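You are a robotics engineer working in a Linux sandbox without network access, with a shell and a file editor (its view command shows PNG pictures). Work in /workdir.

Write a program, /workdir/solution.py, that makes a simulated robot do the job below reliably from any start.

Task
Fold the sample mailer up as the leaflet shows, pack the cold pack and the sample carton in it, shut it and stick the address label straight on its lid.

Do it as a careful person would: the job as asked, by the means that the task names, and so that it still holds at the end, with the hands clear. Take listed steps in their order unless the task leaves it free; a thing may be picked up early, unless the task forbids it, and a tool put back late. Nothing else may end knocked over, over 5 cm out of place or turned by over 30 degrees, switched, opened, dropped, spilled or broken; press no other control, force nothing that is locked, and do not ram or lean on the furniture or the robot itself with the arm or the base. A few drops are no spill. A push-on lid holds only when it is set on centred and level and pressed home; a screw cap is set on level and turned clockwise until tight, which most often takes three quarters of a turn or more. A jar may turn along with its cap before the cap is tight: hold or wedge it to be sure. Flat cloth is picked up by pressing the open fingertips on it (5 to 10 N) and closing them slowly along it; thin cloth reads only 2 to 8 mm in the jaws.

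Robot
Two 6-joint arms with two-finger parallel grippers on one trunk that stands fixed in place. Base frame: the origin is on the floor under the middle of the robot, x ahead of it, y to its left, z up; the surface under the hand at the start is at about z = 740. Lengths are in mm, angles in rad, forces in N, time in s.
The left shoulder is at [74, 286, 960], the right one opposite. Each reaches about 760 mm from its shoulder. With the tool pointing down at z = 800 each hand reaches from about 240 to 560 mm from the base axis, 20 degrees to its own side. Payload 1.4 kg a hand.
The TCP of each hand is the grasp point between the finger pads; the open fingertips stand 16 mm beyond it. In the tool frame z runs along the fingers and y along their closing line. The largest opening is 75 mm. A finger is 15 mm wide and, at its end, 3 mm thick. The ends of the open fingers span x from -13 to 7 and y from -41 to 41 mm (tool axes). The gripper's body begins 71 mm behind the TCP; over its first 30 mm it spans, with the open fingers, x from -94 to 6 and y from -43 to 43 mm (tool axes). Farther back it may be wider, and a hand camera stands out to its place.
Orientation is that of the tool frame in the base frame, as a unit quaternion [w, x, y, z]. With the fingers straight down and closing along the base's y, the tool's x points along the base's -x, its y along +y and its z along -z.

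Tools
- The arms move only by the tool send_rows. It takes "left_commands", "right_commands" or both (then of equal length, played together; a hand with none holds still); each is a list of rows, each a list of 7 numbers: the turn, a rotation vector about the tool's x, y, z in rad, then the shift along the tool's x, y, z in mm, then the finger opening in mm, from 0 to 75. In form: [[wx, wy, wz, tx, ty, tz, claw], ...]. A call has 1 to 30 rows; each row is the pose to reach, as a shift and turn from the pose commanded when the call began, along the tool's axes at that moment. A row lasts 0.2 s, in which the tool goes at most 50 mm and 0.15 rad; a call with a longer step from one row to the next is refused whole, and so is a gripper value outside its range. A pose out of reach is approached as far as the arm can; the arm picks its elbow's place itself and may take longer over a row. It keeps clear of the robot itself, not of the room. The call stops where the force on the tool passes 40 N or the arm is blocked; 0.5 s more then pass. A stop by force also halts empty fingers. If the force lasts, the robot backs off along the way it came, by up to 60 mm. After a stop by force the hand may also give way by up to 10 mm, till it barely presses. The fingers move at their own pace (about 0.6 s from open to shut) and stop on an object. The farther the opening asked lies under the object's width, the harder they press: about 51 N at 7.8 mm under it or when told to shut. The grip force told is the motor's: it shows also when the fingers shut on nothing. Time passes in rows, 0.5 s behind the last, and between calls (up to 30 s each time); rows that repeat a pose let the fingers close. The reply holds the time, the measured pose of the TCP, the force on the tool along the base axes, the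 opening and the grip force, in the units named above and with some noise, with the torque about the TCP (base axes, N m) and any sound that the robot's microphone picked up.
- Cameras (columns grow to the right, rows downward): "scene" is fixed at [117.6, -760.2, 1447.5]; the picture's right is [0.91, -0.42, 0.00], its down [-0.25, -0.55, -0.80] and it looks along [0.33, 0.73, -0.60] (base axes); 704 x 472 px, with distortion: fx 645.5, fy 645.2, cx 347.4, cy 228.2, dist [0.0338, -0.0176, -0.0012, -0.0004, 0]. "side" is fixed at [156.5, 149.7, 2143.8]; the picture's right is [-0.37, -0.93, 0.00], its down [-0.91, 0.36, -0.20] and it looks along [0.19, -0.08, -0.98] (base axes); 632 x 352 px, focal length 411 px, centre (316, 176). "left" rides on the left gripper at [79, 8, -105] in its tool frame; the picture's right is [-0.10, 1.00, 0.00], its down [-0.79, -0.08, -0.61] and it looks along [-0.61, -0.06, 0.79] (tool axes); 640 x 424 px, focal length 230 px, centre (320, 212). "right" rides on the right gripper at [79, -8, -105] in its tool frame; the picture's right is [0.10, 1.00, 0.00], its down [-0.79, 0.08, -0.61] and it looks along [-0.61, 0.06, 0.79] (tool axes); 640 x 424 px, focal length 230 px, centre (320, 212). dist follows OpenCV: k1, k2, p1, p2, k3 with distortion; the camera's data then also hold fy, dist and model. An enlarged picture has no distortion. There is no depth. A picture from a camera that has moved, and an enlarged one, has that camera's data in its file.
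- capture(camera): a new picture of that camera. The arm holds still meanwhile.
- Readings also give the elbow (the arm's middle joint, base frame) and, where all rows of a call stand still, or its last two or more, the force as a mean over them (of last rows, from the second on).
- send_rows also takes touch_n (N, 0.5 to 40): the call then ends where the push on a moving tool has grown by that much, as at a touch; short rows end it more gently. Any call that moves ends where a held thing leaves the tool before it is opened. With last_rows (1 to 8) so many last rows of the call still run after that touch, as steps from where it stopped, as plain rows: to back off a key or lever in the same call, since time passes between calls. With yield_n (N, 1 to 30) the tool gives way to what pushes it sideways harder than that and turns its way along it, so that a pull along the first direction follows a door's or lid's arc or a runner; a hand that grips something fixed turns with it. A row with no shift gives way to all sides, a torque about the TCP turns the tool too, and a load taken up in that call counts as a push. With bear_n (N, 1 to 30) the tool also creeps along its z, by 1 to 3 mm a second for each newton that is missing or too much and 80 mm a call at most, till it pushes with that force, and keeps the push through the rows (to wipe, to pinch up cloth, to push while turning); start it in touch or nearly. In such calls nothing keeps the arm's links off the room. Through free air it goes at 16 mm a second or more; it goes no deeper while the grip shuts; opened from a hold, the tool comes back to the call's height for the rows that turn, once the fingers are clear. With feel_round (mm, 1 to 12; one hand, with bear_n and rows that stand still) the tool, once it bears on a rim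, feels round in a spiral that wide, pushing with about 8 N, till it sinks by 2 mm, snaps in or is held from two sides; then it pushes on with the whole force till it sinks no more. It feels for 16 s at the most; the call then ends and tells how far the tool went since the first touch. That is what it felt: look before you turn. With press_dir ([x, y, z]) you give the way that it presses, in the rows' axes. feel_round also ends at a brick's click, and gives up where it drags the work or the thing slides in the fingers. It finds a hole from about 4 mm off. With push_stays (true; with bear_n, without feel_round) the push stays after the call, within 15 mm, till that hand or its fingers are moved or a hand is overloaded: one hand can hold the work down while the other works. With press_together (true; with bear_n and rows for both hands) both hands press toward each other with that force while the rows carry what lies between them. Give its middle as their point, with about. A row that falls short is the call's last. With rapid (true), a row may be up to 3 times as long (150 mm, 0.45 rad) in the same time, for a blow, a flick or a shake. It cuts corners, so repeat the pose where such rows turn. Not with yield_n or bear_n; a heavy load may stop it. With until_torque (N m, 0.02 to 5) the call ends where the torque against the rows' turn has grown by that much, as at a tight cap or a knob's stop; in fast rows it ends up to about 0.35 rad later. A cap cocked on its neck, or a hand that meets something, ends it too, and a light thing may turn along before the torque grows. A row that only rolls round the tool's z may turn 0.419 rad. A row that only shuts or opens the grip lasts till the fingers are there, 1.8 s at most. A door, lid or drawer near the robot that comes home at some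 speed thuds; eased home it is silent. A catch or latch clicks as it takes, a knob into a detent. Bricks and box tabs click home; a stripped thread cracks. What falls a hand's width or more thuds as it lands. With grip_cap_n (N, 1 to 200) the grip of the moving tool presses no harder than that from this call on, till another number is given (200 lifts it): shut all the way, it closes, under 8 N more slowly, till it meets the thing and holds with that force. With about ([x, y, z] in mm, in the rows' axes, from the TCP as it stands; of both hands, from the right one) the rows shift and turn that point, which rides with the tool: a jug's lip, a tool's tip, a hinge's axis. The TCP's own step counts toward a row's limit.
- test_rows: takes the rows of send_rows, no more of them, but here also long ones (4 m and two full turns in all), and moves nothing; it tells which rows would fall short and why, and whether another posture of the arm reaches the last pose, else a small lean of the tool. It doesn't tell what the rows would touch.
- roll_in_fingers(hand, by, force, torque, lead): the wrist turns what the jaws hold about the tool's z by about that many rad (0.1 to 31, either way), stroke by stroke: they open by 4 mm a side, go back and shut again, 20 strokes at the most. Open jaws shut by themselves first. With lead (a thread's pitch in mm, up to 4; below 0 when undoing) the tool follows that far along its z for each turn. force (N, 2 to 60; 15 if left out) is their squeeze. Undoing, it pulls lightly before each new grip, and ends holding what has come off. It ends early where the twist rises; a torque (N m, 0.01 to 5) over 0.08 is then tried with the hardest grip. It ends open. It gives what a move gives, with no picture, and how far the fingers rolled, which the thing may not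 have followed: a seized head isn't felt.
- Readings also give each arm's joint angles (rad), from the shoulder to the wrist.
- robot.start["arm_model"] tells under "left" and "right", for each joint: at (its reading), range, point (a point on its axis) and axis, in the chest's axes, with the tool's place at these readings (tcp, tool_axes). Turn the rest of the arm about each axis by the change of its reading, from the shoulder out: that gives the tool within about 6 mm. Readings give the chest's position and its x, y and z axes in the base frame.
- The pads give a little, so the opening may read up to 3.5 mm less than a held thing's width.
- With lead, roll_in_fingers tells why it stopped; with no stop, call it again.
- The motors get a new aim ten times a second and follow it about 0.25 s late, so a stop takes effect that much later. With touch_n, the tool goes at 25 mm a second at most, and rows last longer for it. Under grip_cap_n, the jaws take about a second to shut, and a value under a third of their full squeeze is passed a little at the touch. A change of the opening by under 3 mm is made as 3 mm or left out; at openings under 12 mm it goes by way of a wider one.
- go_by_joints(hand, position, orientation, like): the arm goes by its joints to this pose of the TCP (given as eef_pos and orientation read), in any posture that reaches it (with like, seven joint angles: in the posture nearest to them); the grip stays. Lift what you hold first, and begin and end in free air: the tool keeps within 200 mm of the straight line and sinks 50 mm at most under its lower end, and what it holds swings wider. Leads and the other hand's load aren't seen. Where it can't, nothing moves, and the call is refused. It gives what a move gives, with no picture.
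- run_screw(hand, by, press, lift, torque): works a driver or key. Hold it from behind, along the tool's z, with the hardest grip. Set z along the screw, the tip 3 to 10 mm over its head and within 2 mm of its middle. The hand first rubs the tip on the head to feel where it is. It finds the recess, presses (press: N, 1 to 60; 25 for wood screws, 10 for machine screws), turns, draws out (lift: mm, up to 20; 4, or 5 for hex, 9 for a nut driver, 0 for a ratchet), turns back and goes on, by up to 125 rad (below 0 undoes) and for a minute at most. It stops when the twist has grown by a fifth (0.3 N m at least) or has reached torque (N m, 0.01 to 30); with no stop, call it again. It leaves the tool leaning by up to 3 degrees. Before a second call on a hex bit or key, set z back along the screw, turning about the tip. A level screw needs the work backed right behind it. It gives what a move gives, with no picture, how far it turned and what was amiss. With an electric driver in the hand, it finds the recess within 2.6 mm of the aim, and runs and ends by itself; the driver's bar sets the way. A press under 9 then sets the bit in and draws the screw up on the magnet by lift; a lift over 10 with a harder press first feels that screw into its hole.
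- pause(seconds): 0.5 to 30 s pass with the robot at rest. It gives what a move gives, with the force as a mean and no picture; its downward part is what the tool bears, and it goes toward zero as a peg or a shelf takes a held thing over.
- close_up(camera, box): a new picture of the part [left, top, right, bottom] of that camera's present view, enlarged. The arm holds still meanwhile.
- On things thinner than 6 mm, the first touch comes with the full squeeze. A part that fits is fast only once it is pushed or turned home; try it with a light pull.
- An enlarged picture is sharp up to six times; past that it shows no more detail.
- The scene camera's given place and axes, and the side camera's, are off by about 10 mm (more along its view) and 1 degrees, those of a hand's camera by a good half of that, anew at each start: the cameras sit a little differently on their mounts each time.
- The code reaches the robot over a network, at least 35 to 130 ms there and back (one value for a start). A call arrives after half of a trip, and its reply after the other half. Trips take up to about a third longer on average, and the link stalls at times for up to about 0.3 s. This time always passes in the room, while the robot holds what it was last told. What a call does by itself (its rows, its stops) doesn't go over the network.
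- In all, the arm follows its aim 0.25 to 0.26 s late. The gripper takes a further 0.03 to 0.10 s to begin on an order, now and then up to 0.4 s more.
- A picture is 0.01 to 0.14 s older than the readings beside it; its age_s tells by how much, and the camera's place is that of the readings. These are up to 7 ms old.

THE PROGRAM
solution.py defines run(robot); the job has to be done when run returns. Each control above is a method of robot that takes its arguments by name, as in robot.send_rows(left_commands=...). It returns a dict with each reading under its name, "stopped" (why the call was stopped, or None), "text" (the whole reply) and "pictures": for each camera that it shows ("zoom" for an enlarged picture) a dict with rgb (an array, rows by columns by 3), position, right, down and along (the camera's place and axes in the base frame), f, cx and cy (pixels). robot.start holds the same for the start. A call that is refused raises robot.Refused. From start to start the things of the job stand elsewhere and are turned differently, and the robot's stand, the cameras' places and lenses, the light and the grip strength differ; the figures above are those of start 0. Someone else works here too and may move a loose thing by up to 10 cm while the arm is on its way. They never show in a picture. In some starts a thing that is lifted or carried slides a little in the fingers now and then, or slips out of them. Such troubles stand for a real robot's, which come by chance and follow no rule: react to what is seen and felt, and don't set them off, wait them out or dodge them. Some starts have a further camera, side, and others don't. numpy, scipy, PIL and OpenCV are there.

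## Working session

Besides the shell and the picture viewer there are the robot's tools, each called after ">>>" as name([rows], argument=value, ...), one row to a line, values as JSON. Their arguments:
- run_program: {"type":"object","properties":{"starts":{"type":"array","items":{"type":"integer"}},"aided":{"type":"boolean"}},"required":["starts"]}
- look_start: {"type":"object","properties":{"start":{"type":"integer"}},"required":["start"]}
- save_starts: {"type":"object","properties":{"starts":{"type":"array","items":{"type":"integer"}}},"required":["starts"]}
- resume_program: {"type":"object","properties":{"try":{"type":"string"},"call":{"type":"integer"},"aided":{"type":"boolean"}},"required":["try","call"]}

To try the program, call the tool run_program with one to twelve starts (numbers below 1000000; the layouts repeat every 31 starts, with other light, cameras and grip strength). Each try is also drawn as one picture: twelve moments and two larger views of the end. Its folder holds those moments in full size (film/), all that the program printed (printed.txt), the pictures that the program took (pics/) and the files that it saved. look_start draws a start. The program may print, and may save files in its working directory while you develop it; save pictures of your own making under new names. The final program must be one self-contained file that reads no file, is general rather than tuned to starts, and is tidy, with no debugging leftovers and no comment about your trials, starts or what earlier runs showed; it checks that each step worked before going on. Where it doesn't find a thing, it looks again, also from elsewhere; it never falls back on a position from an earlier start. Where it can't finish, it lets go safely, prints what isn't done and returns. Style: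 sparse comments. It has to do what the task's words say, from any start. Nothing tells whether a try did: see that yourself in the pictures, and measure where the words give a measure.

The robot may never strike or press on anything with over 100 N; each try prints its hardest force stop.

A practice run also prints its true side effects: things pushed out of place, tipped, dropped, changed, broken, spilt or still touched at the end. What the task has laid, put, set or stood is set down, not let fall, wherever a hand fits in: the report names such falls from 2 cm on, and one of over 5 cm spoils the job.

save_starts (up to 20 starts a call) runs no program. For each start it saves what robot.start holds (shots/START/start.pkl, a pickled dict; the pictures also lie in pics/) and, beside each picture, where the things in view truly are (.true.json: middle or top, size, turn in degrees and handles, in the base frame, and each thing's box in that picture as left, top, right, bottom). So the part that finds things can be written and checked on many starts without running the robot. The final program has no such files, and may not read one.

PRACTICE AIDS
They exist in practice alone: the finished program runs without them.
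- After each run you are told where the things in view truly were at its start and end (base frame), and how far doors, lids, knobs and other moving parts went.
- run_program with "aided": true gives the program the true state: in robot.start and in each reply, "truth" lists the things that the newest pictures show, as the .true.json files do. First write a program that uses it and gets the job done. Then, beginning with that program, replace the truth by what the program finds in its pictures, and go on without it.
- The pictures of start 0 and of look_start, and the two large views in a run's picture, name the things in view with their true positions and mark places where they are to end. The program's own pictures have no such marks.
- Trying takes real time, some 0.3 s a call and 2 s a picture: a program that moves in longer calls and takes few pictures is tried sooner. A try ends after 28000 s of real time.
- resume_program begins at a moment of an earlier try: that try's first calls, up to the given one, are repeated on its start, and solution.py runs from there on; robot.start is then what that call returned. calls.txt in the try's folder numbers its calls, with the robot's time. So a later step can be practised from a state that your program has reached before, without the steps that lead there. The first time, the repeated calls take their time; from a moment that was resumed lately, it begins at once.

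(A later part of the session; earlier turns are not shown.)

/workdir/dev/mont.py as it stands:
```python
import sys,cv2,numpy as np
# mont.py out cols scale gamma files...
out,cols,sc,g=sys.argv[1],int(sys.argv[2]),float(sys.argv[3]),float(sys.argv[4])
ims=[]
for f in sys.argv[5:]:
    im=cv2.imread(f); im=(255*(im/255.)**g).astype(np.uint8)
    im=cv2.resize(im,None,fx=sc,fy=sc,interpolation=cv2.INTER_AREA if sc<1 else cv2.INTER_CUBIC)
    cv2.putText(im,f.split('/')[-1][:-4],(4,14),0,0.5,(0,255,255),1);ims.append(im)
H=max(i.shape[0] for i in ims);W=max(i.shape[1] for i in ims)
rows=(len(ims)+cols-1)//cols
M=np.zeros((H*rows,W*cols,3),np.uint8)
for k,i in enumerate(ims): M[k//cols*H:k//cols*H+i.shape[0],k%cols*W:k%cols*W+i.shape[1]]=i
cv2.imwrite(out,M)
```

```bash
cd /workdir; head -3 runs/109_start98/calls.txt; tail -130 runs/109_start98/calls.txt | awk '{printf "%s:%s:%s ", $1,$2,substr($4,1,5)} END{print ""}'; ls runs/109_start98/pics/*.png | tail -70 | xargs -n1 basename | tr '\n' ' '; cat dev/harness.py
```

```text
1 1.0 s go_by_joints
2 2.8 s go_by_joints
3 3.0 s close_up
609:1153.2:close 610:1153.3:close 611:1153.4:close 612:1153.5:close 613:1159.5:send_ 614:1165.5:send_ 615:1168.2:send_ 616:1172.0:send_ 617:1172.1:close 618:1172.2:close 619:1172.3:close 620:1172.4:close 621:1180.6:send_ 622:1184.3:send_ 623:1184.4:close 624:1184.5:close 625:1184.5:close 626:1184.6:close 627:1186.1:send_ 628:1187.0:send_ 629:1189.2:send_ 630:1194.7:send_ 631:1196.3:send_ 632:1202.9:send_ 633:1203.9:send_ 634:1205.9:send_ 635:1206.8:send_ 636:1207.8:send_ 637:1208.8:send_ 638:1209.8:send_ 639:1212.6:send_ 640:1215.5:send_ 641:1218.8:send_ 642:1220.8:send_ 643:1222.6:send_ 644:1225.4:send_ 645:1227.0:send_ 646:1231.8:send_ 647:1231.9:close 648:1232.0:close 649:1232.0:close 650:1232.1:close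 651:1240.3:send_ 652:1242.2:send_ 653:1242.3:close 654:1242.4:close 655:1242.5:close 656:1243.8:send_ 657:1244.8:send_ 658:1245.7:send_ 659:1246.7:send_ 660:1248.9:send_ 661:1250.9:send_ 662:1252.6:send_ 663:1259.0:send_ 664:1259.1:close 665:1259.2:close 666:1259.3:close 667:1259.4:close 668:1266.1:send_ 669:1268.0:send_ 670:1268.0:close 671:1268.1:close 672:1268.2:close 673:1269.5:send_ 674:1270.5:send_ 675:1271.5:send_ 676:1272.5:send_ 677:1274.6:send_ 678:1276.7:send_ 679:1278.5:send_ 680:1285.0:send_ 681:1285.1:close 682:1285.2:close 683:1285.3:close 684:1285.4:close 685:1292.1:send_ 686:1294.0:send_ 687:1294.0:close 688:1294.1:close 689:1294.2:close 690:1295.5:send_ 691:1296.5:send_ 692:1297.5:send_ 693:1298.5:send_ 694:1300.7:send_ 695:1302.6:send_ 696:1304.3:send_ 697:1310.9:send_ 698:1310.9:close 699:1311.0:close 700:1311.1:close 701:1311.2:close 702:1317.9:send_ 703:1319.8:send_ 704:1319.9:close 705:1319.9:close 706:1320.0:close 707:1321.5:send_ 708:1322.4:send_ 709:1323.4:send_ 710:1324.3:send_ 711:1326.6:send_ 712:1328.6:send_ 713:1330.3:send_ 714:1336.8:send_ 715:1336.9:close 716:1336.9:close 717:1337.0:close 718:1337.1:close 719:1343.8:send_ 720:1345.7:send_ 721:1345.8:close 722:1345.8:close 723:1345.9:close 724:1347.3:send_ 725:1348.2:send_ 726:1349.2:send_ 727:1350.2:send_ 728:1352.4:send_ 729:1354.3:send_ 730:1356.0:send_ 731:1362.5:send_ 732:1362.6:close 733:1362.7:close 734:1362.8:close 735:1362.9:close 736:1367.8:send_ 737:1374.3:send_ 738:1375.3:send_ 
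625_zoom.png 626_zoom.png 628_zoom.png 630_zoom.png 631_zoom.png 632_zoom.png 633_zoom.png 637_zoom.png 638_zoom.png 639_zoom.png 640_zoom.png 647_zoom.png 648_zoom.png 649_zoom.png 650_zoom.png 656_zoom.png 657_zoom.png 658_zoom.png 659_zoom.png 665_zoom.png 666_zoom.png 667_zoom.png 668_zoom.png 673_zoom.png 674_zoom.png 675_zoom.png 676_zoom.png 679_zoom.png 680_zoom.png 681_zoom.png 682_zoom.png 704_zoom.png 705_zoom.png 706_zoom.png 707_zoom.png 710_zoom.png 711_zoom.png 712_zoom.png 721_zoom.png 722_zoom.png 723_zoom.png 724_zoom.png 727_zoom.png 728_zoom.png 729_zoom.png 739_zoom.png 740_zoom.png 741_zoom.png 742_zoom.png 745_zoom.png 746_zoom.png 747_zoom.png 756_zoom.png 757_zoom.png 758_zoom.png 759_zoom.png 762_zoom.png 763_zoom.png 764_zoom.png 773_zoom.png 774_zoom.png 775_zoom.png 776_zoom.png 780_zoom.png 781_zoom.png 782_zoom.png 791_zoom.png 792_zoom.png 793_zoom.png 794_zoom.png 
# ---- development harness
from scipy.optimize import least_squares
import pickle,base64,zlib,time,sys,io,traceback
np.set_printoptions(precision=1,suppress=True,linewidth=200)
T0=time.time();_print=print;LOGF=open('log.txt','w');NOTES=[]
def print(*a): _print(*a,file=LOGF,flush=True)
def flag(*a): print('!!',*a);NOTES.append('[%d] '%ROBOT.n+' '.join(map(str,a)))
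class Counted:
    def __init__(s,robot,n=0): s._r=robot;s.n=n;s.start=robot.start;s.Refused=robot.Refused;s.truth={};s.last={};s.pics=0
    def shot(s,tag):
        s.n+=1;r=s._r.capture(camera='scene');cv2.imwrite(f'{tag}{s.n:03d}.jpg',r['pictures']['scene']['rgb'][:,:,::-1],[1,92])
    def __getattr__(s,k):
        def f(**a):
            s.n+=1;r=getattr(s._r,k)(**a)
            if k in('capture','close_up'):
                s.pics+=1;s.last={t['name'].replace('sample mailer ',''):t for t in r.get('truth') or []};s.truth.update(s.last);RECENT.update(s.last)
            elif k!='pause': RECENT.clear()
            if r.get('stopped'):
                flag('stop in',stack(),str(r['stopped'])[:110]);s.shot('stop')
            x=[l for l in r['text'].split('\n') if not l.startswith(('left_','right_','chest','t:','left joints','right joints','stopped','stops so far','heard: nothing')) and 'f, cx and cy' not in l and l]
            if x and k in('send_rows','pause','go_by_joints'):
                print('  [%d]'%s.n,stack(1),str(x)[:260],r.get('heard',''))
                if 'reach' in str(x) or 'leant' in str(x): NOTES.append('[%d] %s %s'%(s.n,stack(1),str(x).replace('out of reach, approached as far as the arm can','')[:130]))
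            return r
        return f
RECENT={}
def stack(n=2):
    f=sys._getframe();L=[]
    while f:
        if f.f_code.co_name not in('stack','f','follow','do','hold','approach','let_go','carry','travel','lift_off','sweep','repeated','<genexpr>','send','logged','look','fit_mailer','g','sighting','sight_near'): L.append(f.f_code.co_name)
        f=f.f_back
    return '<'.join(L[:n])
class Pk(pickle.Pickler):
    def persistent_id(s,o):
        if isinstance(o,Counted): return 'robot'
        if isinstance(o,type) and o.__name__ in globals() and globals()[o.__name__] is o: return 'cls:'+o.__name__
def checkpoint(name,b):
    with open(f'ck_{name}.pkl','wb') as f: Pk(f).dump((ROBOT.n,name,b))
    print('CK',name,'call',ROBOT.n,'pics',ROBOT.pics,'%.0fs'%(time.time()-T0))
LONG={'front wall':'front','back wall':'back','lid':'lid','tuck flap':'tuck'}
for _h in HANDS: LONG.update({_h+' front ear':_h+' front ear',_h+' back ear':_h+' back ear',_h+' outer wall':_h+' outer',_h+' wall top':_h+' top',_h+' inner wall':_h+' inner',_h+' lid wing':_h+' wing'})
def short(c): return {'front':'FW','back':'BW','lid':'LID','tuck':'TK'}.get(c) or ''.join(w[0].upper() for w in c.split())
def true_state(t):
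    A={LONG[k]:v['now'] for k,v in t.items() if k in LONG};m=t.get('sample mailer')
    if m is None: return None,A
    P=[vec(0,0,0)];Q=[vec(*m['centre'])]
    for k,v in t.items():
        p=LONG.get(k,'')
        if p.endswith('outer'): P.append(vec(PANELS[p][1][0],0,0));Q.append(v['pivot'])
        if p in('front','back'): P.append(vec(0,PANELS[p][1][1],0));Q.append(v['pivot'])
        if p.endswith('inner') and p.replace('inner','outer') in A and p.replace('inner','top') in A: P.append(spot(p,A,PANELS[p][1][0],0));Q.append(v['pivot'])
    P,Q=np.array(P,float),np.array(Q,float)
    x=least_squares(lambda x:np.r_[(tf(flat(*x),P)-Q)[:,:2].ravel(),wrap(x[2]-m['yaw'])],[*m['centre'][:2],m['yaw']]).x
    return flat(*x),A
def fmt(T): return '(%.0f %.0f %.1f)'%(*T[:2,3],yaw_of(T))
def fmt1(T): return '(%.1f %.1f %.1f)'%(*T[:2,3],yaw_of(T))
def angs(A): return ' '.join(f'{short(c)}{A[c]:.0f}' for c in CREASES if c in A and abs(A[c])>1.5)
def wh(b,h,tag=''): print(' ',tag,h,'goal',b.goal(h)[:3,3],'is',b.tip(h)[:3,3],'F',b.axes(h).T@b.rig.reply[h+'_wrist_force'],'gap',b.rig.arms[h].gap)
def snap(b,tag='',cam='scene',room=60):
    v=b.rig.zoom(cam,np.vstack([mailer_points(b.M,b.angles)+d for d in room*np.vstack([np.eye(3),-np.eye(3)[:2]])]))
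    if v: cv2.imwrite(f's{ROBOT.n:03d}_{tag}.jpg',v.rgb[:,:,::-1],[1,92])
    M,A=true_state(RECENT);print('  snap',tag,ROBOT.n,fmt1(inv(b.M)@b.off@M) if M is not None else '',angs(A))
def logged(step,args):
    b=args[0]
    if isinstance(b,Rehearsal): return step(*args)
    name=step.__name__+''.join('_'+a.split()[0] for a in args[1:] if isinstance(a,str))
    if 'hold' not in name: print('>',name,ROBOT.n)
    try: ok=step(*args)
    except Miss as e: flag('miss',name,e);raise
    if not ok: flag('failed',name,'gaps',b.gap('left'),b.gap('right'),angs(b.angles))
    return ok
_fit=fit_mailer
def fit_mailer(views,M0,A0,loose,far=False):
    t=time.time();M,A,share=_fit(views,M0,A0,loose,far);TM,TA=true_state(RECENT);b=BENCH
    if TM is not None: TM=b.off@TM
    if 'keep' in FLAGS:
        V=[dict(v.__dict__,rgb=cv2.imencode('.png',v.rgb)[1]) for v in views];pickle.dump((V,M0,A0,loose,far,TM,TA,stack(),M,A,share),open(f'look{ROBOT.n:03d}.pkl','wb'))
    bad={c:A[c]-TA[c] for c in TA if abs(A[c]-TA[c])>(5 if c in loose or c in('front','back','lid') else 12)};D=inv(TM)@M if TM is not None else np.eye(4)
    print('  look',ROBOT.n,stack(1),''.join(v.name[:2]+' ' for v in views)+'share %.2f'%share,'moved',fmt1(inv(M0)@M),'err',fmt1(D) if TM is not None else '?','|',angs(TA or A),'| off',' '.join(f'{short(c)}{d:+.0f}' for c,d in bad.items()),'%.1fs'%(time.time()-t))
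    if bad or np.linalg.norm(D[:2,3])>3.5 or abs(yaw_of(D))>2 or share<=.52:
        if 'quiet' not in FLAGS: flag('look',stack(1),'%.2f'%share,fmt1(D),' '.join(f'{short(c)}{d:+.0f}' for c,d in bad.items()))
    if 'truth' in FLAGS: return M if TM is None else TM,{**A0,**TA},1
    return M,A,share
_calibrate=calibrate
def calibrate(b,count):
    ok=_calibrate(b,count);M=true_state(RECENT)[0]
    if ok and M is not None: b.off=b.M@inv(M)
    print('calibrated',ok,fmt(b.M),'vs true',fmt1(inv(M)@b.M) if M is not None else '');return ok
_sighting=sighting
def sighting(view,name,near=None):
    T=_sighting(view,name,near);t=ROBOT.last.get(name)
    if view.name in HANDS and stack(1)!='<listcomp>':
        o='  sight %d %s %s '%(ROBOT.n,stack(1),name)+(fmt(T) if T is not None else 'none')
        if t:
            X=BENCH.off@flat(*t['centre'][:2],t['yaw']);o+=' true %s z%.0f tilt %s'%(fmt(X),t['centre'][2],t.get('tilt'))
        print(o)
    return T
def traced(name,after=None):
    f=globals()[name]
    def g(b,*a):
        if isinstance(b,Rehearsal): return f(b,*a)
        print('>',name,ROBOT.n,*[x for x in a if isinstance(x,(str,int))]);r=f(b,*a)
        if after: print('  ',after(b,*a))
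        return r
    globals()[name]=g
traced('push_blank',lambda b:'%s true %s'%(fmt(b.M),ROBOT.last.get('sample mailer',{}).get('centre')))
traced('slide',lambda b,n,m:'%s by %s now %s'%(n,m[:2,3],fmt(b.things[n])))
for _n in('fold_flap','release_flap','peel_label','turn_mailer','seat_tabs','put_down'): traced(_n,lambda b,*a:'gaps %s %s'%(b.gap('left'),b.gap('right')))
def run(robot):
    global ROBOT,BENCH
    ROBOT=Counted(robot);k0=0
    if STATE:
        class U(pickle.Unpickler):
            def persistent_load(s,p): return ROBOT if p=='robot' else globals()[p[4:]]
        ROBOT.n,k0,b=U(io.BytesIO(zlib.decompress(base64.b64decode(STATE)))).load()
    else: b=Bench(ROBOT);b.off=np.eye(4)
    BENCH=b;end='done';b.__dict__.setdefault('fetching',False)
    if STATE and 'under' not in b.room.__dict__: note(b,LABEL,b.things[LABEL])
    for a in b.rig.arms.values(): a.__dict__.setdefault('trim',np.zeros(6))
    try:
        if 'experiment' in globals(): return experiment(b)
        for k,(name,step) in enumerate(STEPS):
            if k0<=k<int(FLAGS.get('stop',99)):
                print('=====',k,name);step(b)
                for v in b.rig.lenses.values(): v.rgb=None
                if k==0: print('leaflet',fmt(b.room.blocks['leaflet'].place@shift(-150,0,0)),'edge',fmt(b.room.edge))
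                if k==1: print('sites',*map(fmt,b.sites))
                checkpoint(k+1,b)
        if 'stop' not in FLAGS: withdraw(b)
    except Exception as e:
        end='ENDED in %d %s: %r'%(k if 'k' in locals() else -1,name if 'k' in locals() else '',e);print(traceback.format_exc())
        if not isinstance(e,Trouble): end+=traceback.format_exc()[-500:]
        else:
            snap(b,'end')
            try: withdraw(b)
            except Exception as e2: end+=' withdraw: %r'%e2
    finally:
        print(end);_print('\n'.join(NOTES[-12:]));_print(end,'calls',ROBOT.n,'pics',ROBOT.pics,'%.0fs'%(time.time()-T0))
_do=Bench.do
def do(b,hand,legs,*a,**k):
    r=_do(b,hand,legs,*a,**k)
    if not isinstance(b,Rehearsal) and any(x and x in FLAGS.get('trace','').split(',') for x in stack(3).split('<')):
        n=ROBOT.n;v=b.rig.zoom(FLAGS.get('cam','scene'),np.vstack([mailer_points(b.M,b.angles)+d for d in 20*np.vstack([np.eye(3),-np.eye(3)[:2]])]))
        if v: cv2.imwrite(f't{n:03d}.jpg',v.rgb[:,:,::-1],[1,92])
        M,A=true_state(RECENT);arm=b.rig.arms[hand]
        print('   %d %s'%(n,hand[0]),b.goal(hand)[:3,3].round().astype(int),'lag',(b.goal(hand)-b.tip(hand))[:3,3].round().astype(int),'F',b.axes(hand).T@arm.force,'g%.0f'%arm.gap,fmt(inv(b.M)@b.off@M) if M is not None else '',angs(A))
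    return r
Bench.do=do
_follow=Rig.follow
def follow(rig,hand,legs,*a,**k):
    r=_follow(rig,hand,legs,*a,**k);b=BENCH;arm=rig.arms[hand]
    if b.M is not None:
        g=b.goal(hand);t=b.tip(hand);q=arm.command;m=np.minimum(q-LOW,HIGH-q)
        print('   m%d %s %s'%(ROBOT.n,stack(1),hand[0]),g[:3,3].round().astype(int),'lag',(g-t)[:3,3].round().astype(int),'F',(b.axes(hand).T@arm.force).round().astype(int),'g%.0f'%arm.gap,'dq',(1000*(q-arm.q)).round().astype(int),'J%d:%.2f'%(m.argmin()+1,m.min()) if m.min()<.1 else '')
        if 'lab' in FLAGS and any(x in stack(4) for x in('lay_label','peel_label')) and ROBOT.n>0 and not k.get('free'):
            v=rig.zoom('scene',tf(b.M,[(-100,-80,60),(100,80,100),(100,-80,60),(-100,80,100)]));t=ROBOT.last.get(LABEL)
            if v: cv2.imwrite(f'l{ROBOT.n:03d}.jpg',v.rgb[:,:,::-1],[1,92])
            if t: X=inv(b.M)@b.off@flat(*t['centre'][:2],t['yaw'],t['centre'][2]);print('  label',ROBOT.n,X[:3,3],'%.1f'%yaw_of(X),'tilt',t.get('tilt'))
    return r
Rig.follow=follow
_settle=Rig.settle
def settle(rig,hand,*a):
    n=ROBOT.n;arm=rig.arms[hand];e=(arm.goal-arm.true())[:3,3];_settle(rig,hand,*a);print('   m%d settle %d'%(ROBOT.n,ROBOT.n-n),e,(arm.goal-arm.true())[:3,3])
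Rig.settle=settle
traced('stand_back',lambda b,*a:angs(b.angles))
traced('right_again')
_fit_held=fit_held
def fit_held(view,tip,grip):
    r=_fit_held(view,tip,grip);t=ROBOT.last.get(LABEL);o=''
    if t: o='true '+fmt1(inv(tip@inv(grip))@BENCH.off@flat(*t['centre'][:2],t['yaw'],t['centre'][2]))+' tilt %s'%t.get('tilt')
    print('  fit_held',ROBOT.n,None if r is None else fmt1(grip@inv(r)),o);return r
```

```bash
cd /workdir/runs/109_start98/pics; python /workdir/dev/mont.py /workdir/tmp/m1.png 4 0.66 0.8 665_zoom.png 666_zoom.png 667_zoom.png 668_zoom.png 679_zoom.png 680_zoom.png 681_zoom.png 682_zoom.png 704_zoom.png 705_zoom.png 706_zoom.png 707_zoom.png 791_zoom.png 792_zoom.png 793_zoom.png 794_zoom.png
```

```text
(no output)
```

View /workdir/tmp/m1.png

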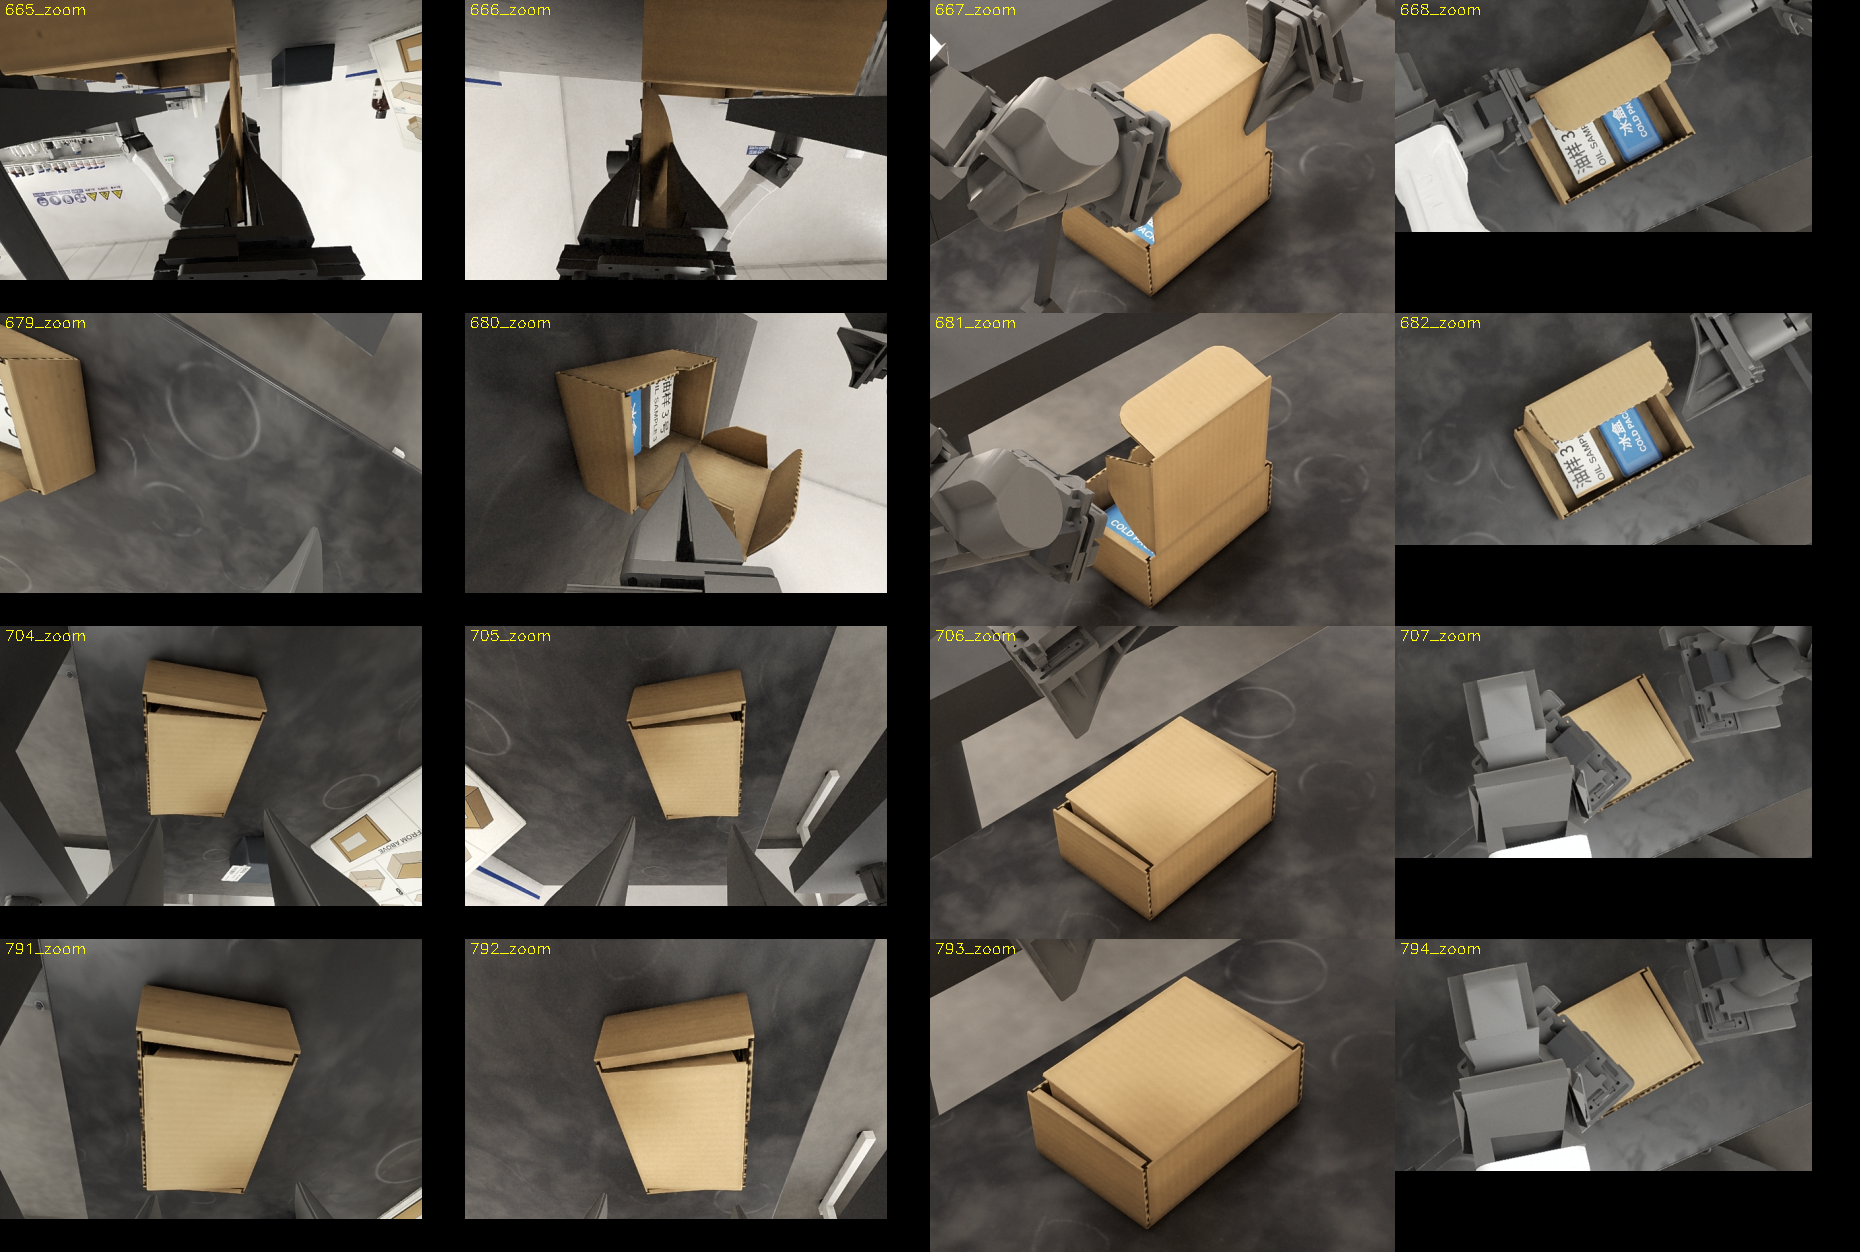

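```bash
cd /workdir/runs/109_start98/pics; ls *.png | tr '\n' ' ' | cut -c1900-4000; echo; awk '$1>=500 && $1<=612 {printf "%s:%s:%s ", $1,$2,substr($4,1,5)} END{print ""}' ../calls.txt
```

```text
 538_zoom.png 539_zoom.png 542_zoom.png 543_zoom.png 544_zoom.png 551_zoom.png 553_zoom.png 554_zoom.png 555_zoom.png 564_zoom.png 565_zoom.png 566_zoom.png 567_zoom.png 568_zoom.png 569_zoom.png 570_zoom.png 571_zoom.png 574_left.png 579_zoom.png 588_zoom.png 589_zoom.png 590_zoom.png 591_left.png 597_zoom.png 598_zoom.png 599_zoom.png 601_zoom.png 603_left.png 608_zoom.png 613_zoom.png 614_zoom.png 615_zoom.png 616_left.png 624_zoom.png 625_zoom.png 626_zoom.png 628_zoom.png 630_zoom.png 631_zoom.png 632_zoom.png 633_zoom.png 637_zoom.png 638_zoom.png 639_zoom.png 640_zoom.png 647_zoom.png 648_zoom.png 649_zoom.png 650_zoom.png 656_zoom.png 657_zoom.png 658_zoom.png 659_zoom.png 665_zoom.png 666_zoom.png 667_zoom.png 668_zoom.png 673_zoom.png 674_zoom.png 675_zoom.png 676_zoom.png 679_zoom.png 680_zoom.png 681_zoom.png 682_zoom.png 704_zoom.png 705_zoom.png 706_zoom.png 707_zoom.png 710_zoom.png 711_zoom.png 712_zoom.png 721_zoom.png 722_zoom.png 723_zoom.png 724_zoom.png 727_zoom.png 728_zoom.png 729_zoom.png 739_zoom.png 740_zoom.png 741_zoom.png 742_zoom.png 745_zoom.png 746_zoom.png 747_zoom.png 756_zoom.png 757_zoom.png 758_zoom.png 759_zoom.png 762_zoom.png 763_zoom.png 764_zoom.png 773_zoom.png 774_zoom.png 775_zoom.png 776_zoom.png 780_zoom.png 781_zoom.png 782_zoom.png 791_zoom.png 792_zoom.png 793_zoom.png 794_zoom.png 

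500:979.8:close 501:979.9:close 502:980.0:close 503:981.4:send_ 504:982.4:send_ 505:983.3:send_ 506:984.3:send_ 507:986.7:send_ 508:988.9:send_ 509:991.4:send_ 510:996.1:send_ 511:996.4:close 512:996.5:close 513:996.6:close 514:996.6:close 515:1000.8:close 516:1000.8:close 517:1000.9:close 518:1001.0:close 519:1008.3:send_ 520:1013.6:send_ 521:1013.7:captu 522:1016.0:send_ 523:1017.0:send_ 524:1018.0:send_ 525:1018.9:send_ 526:1019.0:close 527:1021.0:send_ 528:1022.0:send_ 529:1023.1:send_ 530:1024.3:send_ 531:1028.1:send_ 532:1029.3:send_ 533:1037.1:send_ 534:1037.1:close 535:1037.2:close 536:1037.3:close 537:1037.6:captu 538:1040.0:send_ 539:1040.9:send_ 540:1043.9:send_ 541:1048.0:send_ 542:1052.1:send_ 543:1052.2:close 544:1052.3:close 545:1052.4:close 546:1053.3:send_ 547:1053.4:close 548:1059.7:send_ 549:1059.8:captu 550:1063.7:send_ 551:1064.7:send_ 552:1065.7:send_ 553:1066.7:send_ 554:1066.7:close 555:1068.5:send_ 556:1070.7:send_ 557:1071.7:send_ 558:1078.5:send_ 559:1078.6:close 560:1078.7:close 561:1078.8:close 562:1079.0:captu 563:1081.4:send_ 564:1082.4:send_ 565:1083.4:send_ 566:1086.1:send_ 567:1089.5:send_ 568:1093.5:send_ 569:1093.5:close 570:1093.6:close 571:1093.7:close 572:1094.7:send_ 573:1094.7:close 574:1100.4:send_ 575:1100.5:close 576:1100.6:close 577:1100.6:close 578:1100.7:close 579:1103.3:send_ 580:1104.9:send_ 581:1107.5:send_ 582:1107.5:close 583:1107.6:close 584:1107.8:close 585:1107.8:close 586:1111.4:send_ 587:1112.8:send_ 588:1116.5:send_ 589:1118.1:send_ 590:1123.7:send_ 591:1126.4:send_ 592:1126.5:close 593:1126.6:close 594:1126.7:close 595:1126.8:close 596:1131.5:send_ 597:1132.9:send_ 598:1137.5:send_ 599:1139.1:send_ 600:1142.7:send_ 601:1142.8:close 602:1142.9:close 603:1143.0:close 604:1143.0:close 605:1145.5:send_ 606:1146.9:send_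 607:1151.3:send_ 608:1153.1:send_ 609:1153.2:close 610:1153.3:close 611:1153.4:close 612:1153.5:close 
```

```bash
cd /workdir && ls src dev && wc -l src/*.py solution.py && cat src/j_pack.py
```

```text
dev:
beam.py
bot0.py
build.py
cal16.pkl
calfit.py
calfit2.py
chk.py
common.py
dry.py
e1.py
e10.py
e11.py
e12.py
e13.py
e14.py
e15.py
e16.py
e17.py
e18.py
e19.py
e2.py
e20.py
e21.py
e22.py
e23.py
e24.py
e25.py
e26.py
e27.py
e28.py
e29.py
e3.py
e30.py
e31.py
e32.py
e33.py
e34.py
e35.py
e36.py
e37.py
e38.py
e39.py
e4.py
e40.py
e41.py
e5.py
e6.py
e7.py
e8.py
e9.py
ed.py
fr.py
harness.py
harness_old.py
kin.py
kin0.py
labl.sh
lay.py
ld.py
lg.sh
lib0.py
lk.py
mont.py
opt.py
outline.py
pc.py
pinch.py
rect.py
rooms.py
t_choose.py
t_find.py
t_fit.py
t_foot.py
t_fr.py
t_items.py
t_lab.py
t_lay.py
t_limit.py
t_map.py
t_over.py
t_pose.py
t_push.py
t_rect.py
t_self.py
t_sight.py
t_sites.py
t_tab.py
t_things.py
t_way.py
tri.py
vis0.py
x1.py
x2.py

src:
a_geom.py
b_arm.py
c_vis.py
d_cal.py
e_box.py
e_fit.py
f_room.py
f_way.py
g_bench.py
h_setup.py
i_fold.py
j_pack.py
k_shut.py
l_label.py
m_run.py
   218 src/a_geom.py
   213 src/b_arm.py
   271 src/c_vis.py
   109 src/d_cal.py
    73 src/e_box.py
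   164 src/e_fit.py
   142 src/f_room.py
    90 src/f_way.py
   293 src/g_bench.py
   260 src/h_setup.py
   393 src/i_fold.py
   135 src/j_pack.py
   137 src/k_shut.py
   267 src/l_label.py
    43 src/m_run.py
  2808 solution.py
  5616 total


# ---------------------------------------------------------------- packing

def sight_near(b, camera, name, near):
    view = b.rig.zoom(camera, tf(near, 1.9 * corners_of(name)))
    return view and sighting(view, name, near)


def holds(b, name):
    return abs(b.gap("left") - THINGS[name][2] + 1) < 5


def pick(b, name):
    """Takes a thing by its long sides; tells whether that has worked."""
    find(b, name)
    easy, T = grasp(b.things[name], b.solids("left", name))
    if easy < 0:
        slide(b, name, free_spot(b, name))
        return False
    b.travel("left", raised(T @ GRIP, 40), 75)
    b.rig.settle("left")
    seen = sight_near(b, "left", name, T)
    if seen is None or np.linalg.norm((seen - T)[:3, 3]) > 13 or abs(wrap(yaw_of(seen) - yaw_of(T), 180)) > 6:
        return False
    b.rig.follow("left", [to(T @ GRIP, 8, hold=1)], free=True)
    b.rig.settle("left")
    b.rig.follow("left", [to(claw=0, hold=7)], grip_cap_n=8)
    if holds(b, name):
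        b.rig.follow("left", [to(raised(T @ GRIP, 12), 6)], free=True)
        del b.room.blocks[name]
        return True
    b.rig.follow("left", [to(claw=75, hold=3), to(raised(T @ GRIP, 50), 12)])
    return False


def berth(name, packed):
    """Where in the mailer a thing is to lie: along its depth, beside what is in it or else on top of that."""
    _, length, width, height = THINGS[name]
    for x in (36, -30, -42, 42):
        place = flat(x, 2, 90, CARD + height)
        if Block(place, (length / 2, width / 2), 0).beside(packed).min(initial=99) > 6:
            return place
    return flat(np.clip(packed[:, 0].mean(), -30, 30), 2, 90, packed[:, 2].max() + height)


def laying(place, y=0, z=0):
    """The hand's pose with a thing over its place in the mailer, leaning clear of the side wall."""
    x = place[0, 3]
    lean = ry(-np.sign(x) * max(0, abs(x) - 22) * 0.8)
    return shift(0, y, z) @ about((x - 26 * np.sign(x), 0, place[2, 3] - 9), lean) @ place @ GRIP


def reach_inside(b):
    for x in (36, -30):
        for z in (0, 90):
            b.travel("left", b.M @ laying(flat(x, 2, 90, 12), 0, z), 60)


def lying_inside(b, name, place):
    """Points round the thing's top, in the mailer's frame, if it lies in there; else None."""
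    b.approach("left", 75, tool((9, -25, 135), 0), to())
    plane = b.M @ shift(0, 0, place[2, 3])
    view = b.rig.zoom("left", tf(plane, 1.9 * corners_of(name)))
    seen = sighting(view, name, plane)
    if seen is None:
        grid = table_grid(-76, 77, -54, 55, 2, 25).reshape(-1, 3)
        patch = grid[sample(view.mask(THINGS[name][0]), view.project(tf(b.M, grid))) > 0.5]
        return patch if len(patch) > 200 else None
    rim = tf(inv(b.M) @ seen, edge_points([corners_of(name)[1::2]])[0])
    if abs(rim[:, 0]).max() < 83 and abs(rim[:, 1]).max() < 63:
        return rim
    b.things[name] = seen
    return None


def put_down(b):
    """Lowers what the left hand holds until it meets something, and lets go of it."""
    T = b.rig.arms["left"].goal
    b.rig.follow("left", [to(raised(T, TABLE + 3 - T[2, 3]), 5, hold=2)], touch_n=12)
    b.rig.follow("left", [to(claw=75, hold=3), to(raised(b.rig.tip("left"), 50), 12)], grip_cap_n=200)


def slid_back(b, name):
    """How far the thing in the hand sticks out toward the camera, beyond where it was taken."""
    colour, length, _, height = THINGS[name]
    view, grid = b.rig.look("left"), table_grid(-length / 2 - 28, -length / 2 - 3, -12, 12, 1, -height)
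    shown = sample(view.mask(colour), view.project(tf(b.rig.tip("left") @ inv(GRIP), grid))).mean(0) > 0.6
    return 3 + len(shown) - shown.argmax() if shown.any() else 0


def bring_over(b, name, place):
    """Carries the thing in the hand to over its place; tells whether it and the mailer are both there."""
    load = tf(inv(GRIP), corners_of(name))
    for last in (False, False, True):
        there = b.carry("left", b.M @ laying(place, -4, 96 - place[2, 3]), load)
        if not holds(b, name):
            return False
        if there and (last or b.lies_still()):
            return True
        b.look(["right"])
        if b.off_site(45):
            return False
    return False


def pack(b, name, packed):
    """Lays a thing in the mailer; gives the points round its top."""
    place = berth(name, packed)
    for _ in range(6):
        fetch(b, 35)
        if not pick(b, name):
            continue
        taken = b.rig.arms["left"].goal
        if bring_over(b, name, place):
            y = 2 + slid_back(b, name)
            if b.do("left", [to(laying(place, y, 90 - place[2, 3]), 8), to(laying(place, y, 24), 8)], free=True):
                b.rig.settle("left", 1.5)
                b.do("left", [to(laying(place, y), 4), to(force=-3 * UP), to(laying(place, y + 4), 3, -2 * UP, hold=1), to()])
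            b.do("left", [to(claw=THINGS[name][2] + 5, hold=3), to(laying(place, 2, 34), 8),
                          to(laying(place, -12, 94), 20)], grip_cap_n=200)
        elif holds(b, name):
            b.carry("left", taken, tf(inv(GRIP), corners_of(name)))
            put_down(b)
            continue
        rim = lying_inside(b, name, place)
        if rim is not None:
            return rim
    raise Trouble(f"the {name} could not be packed")


def pack_goods(b):
    packed = np.zeros((0, 3))
    for name in GOODS:
        packed = np.vstack([packed, pack(b, name, packed)])
```

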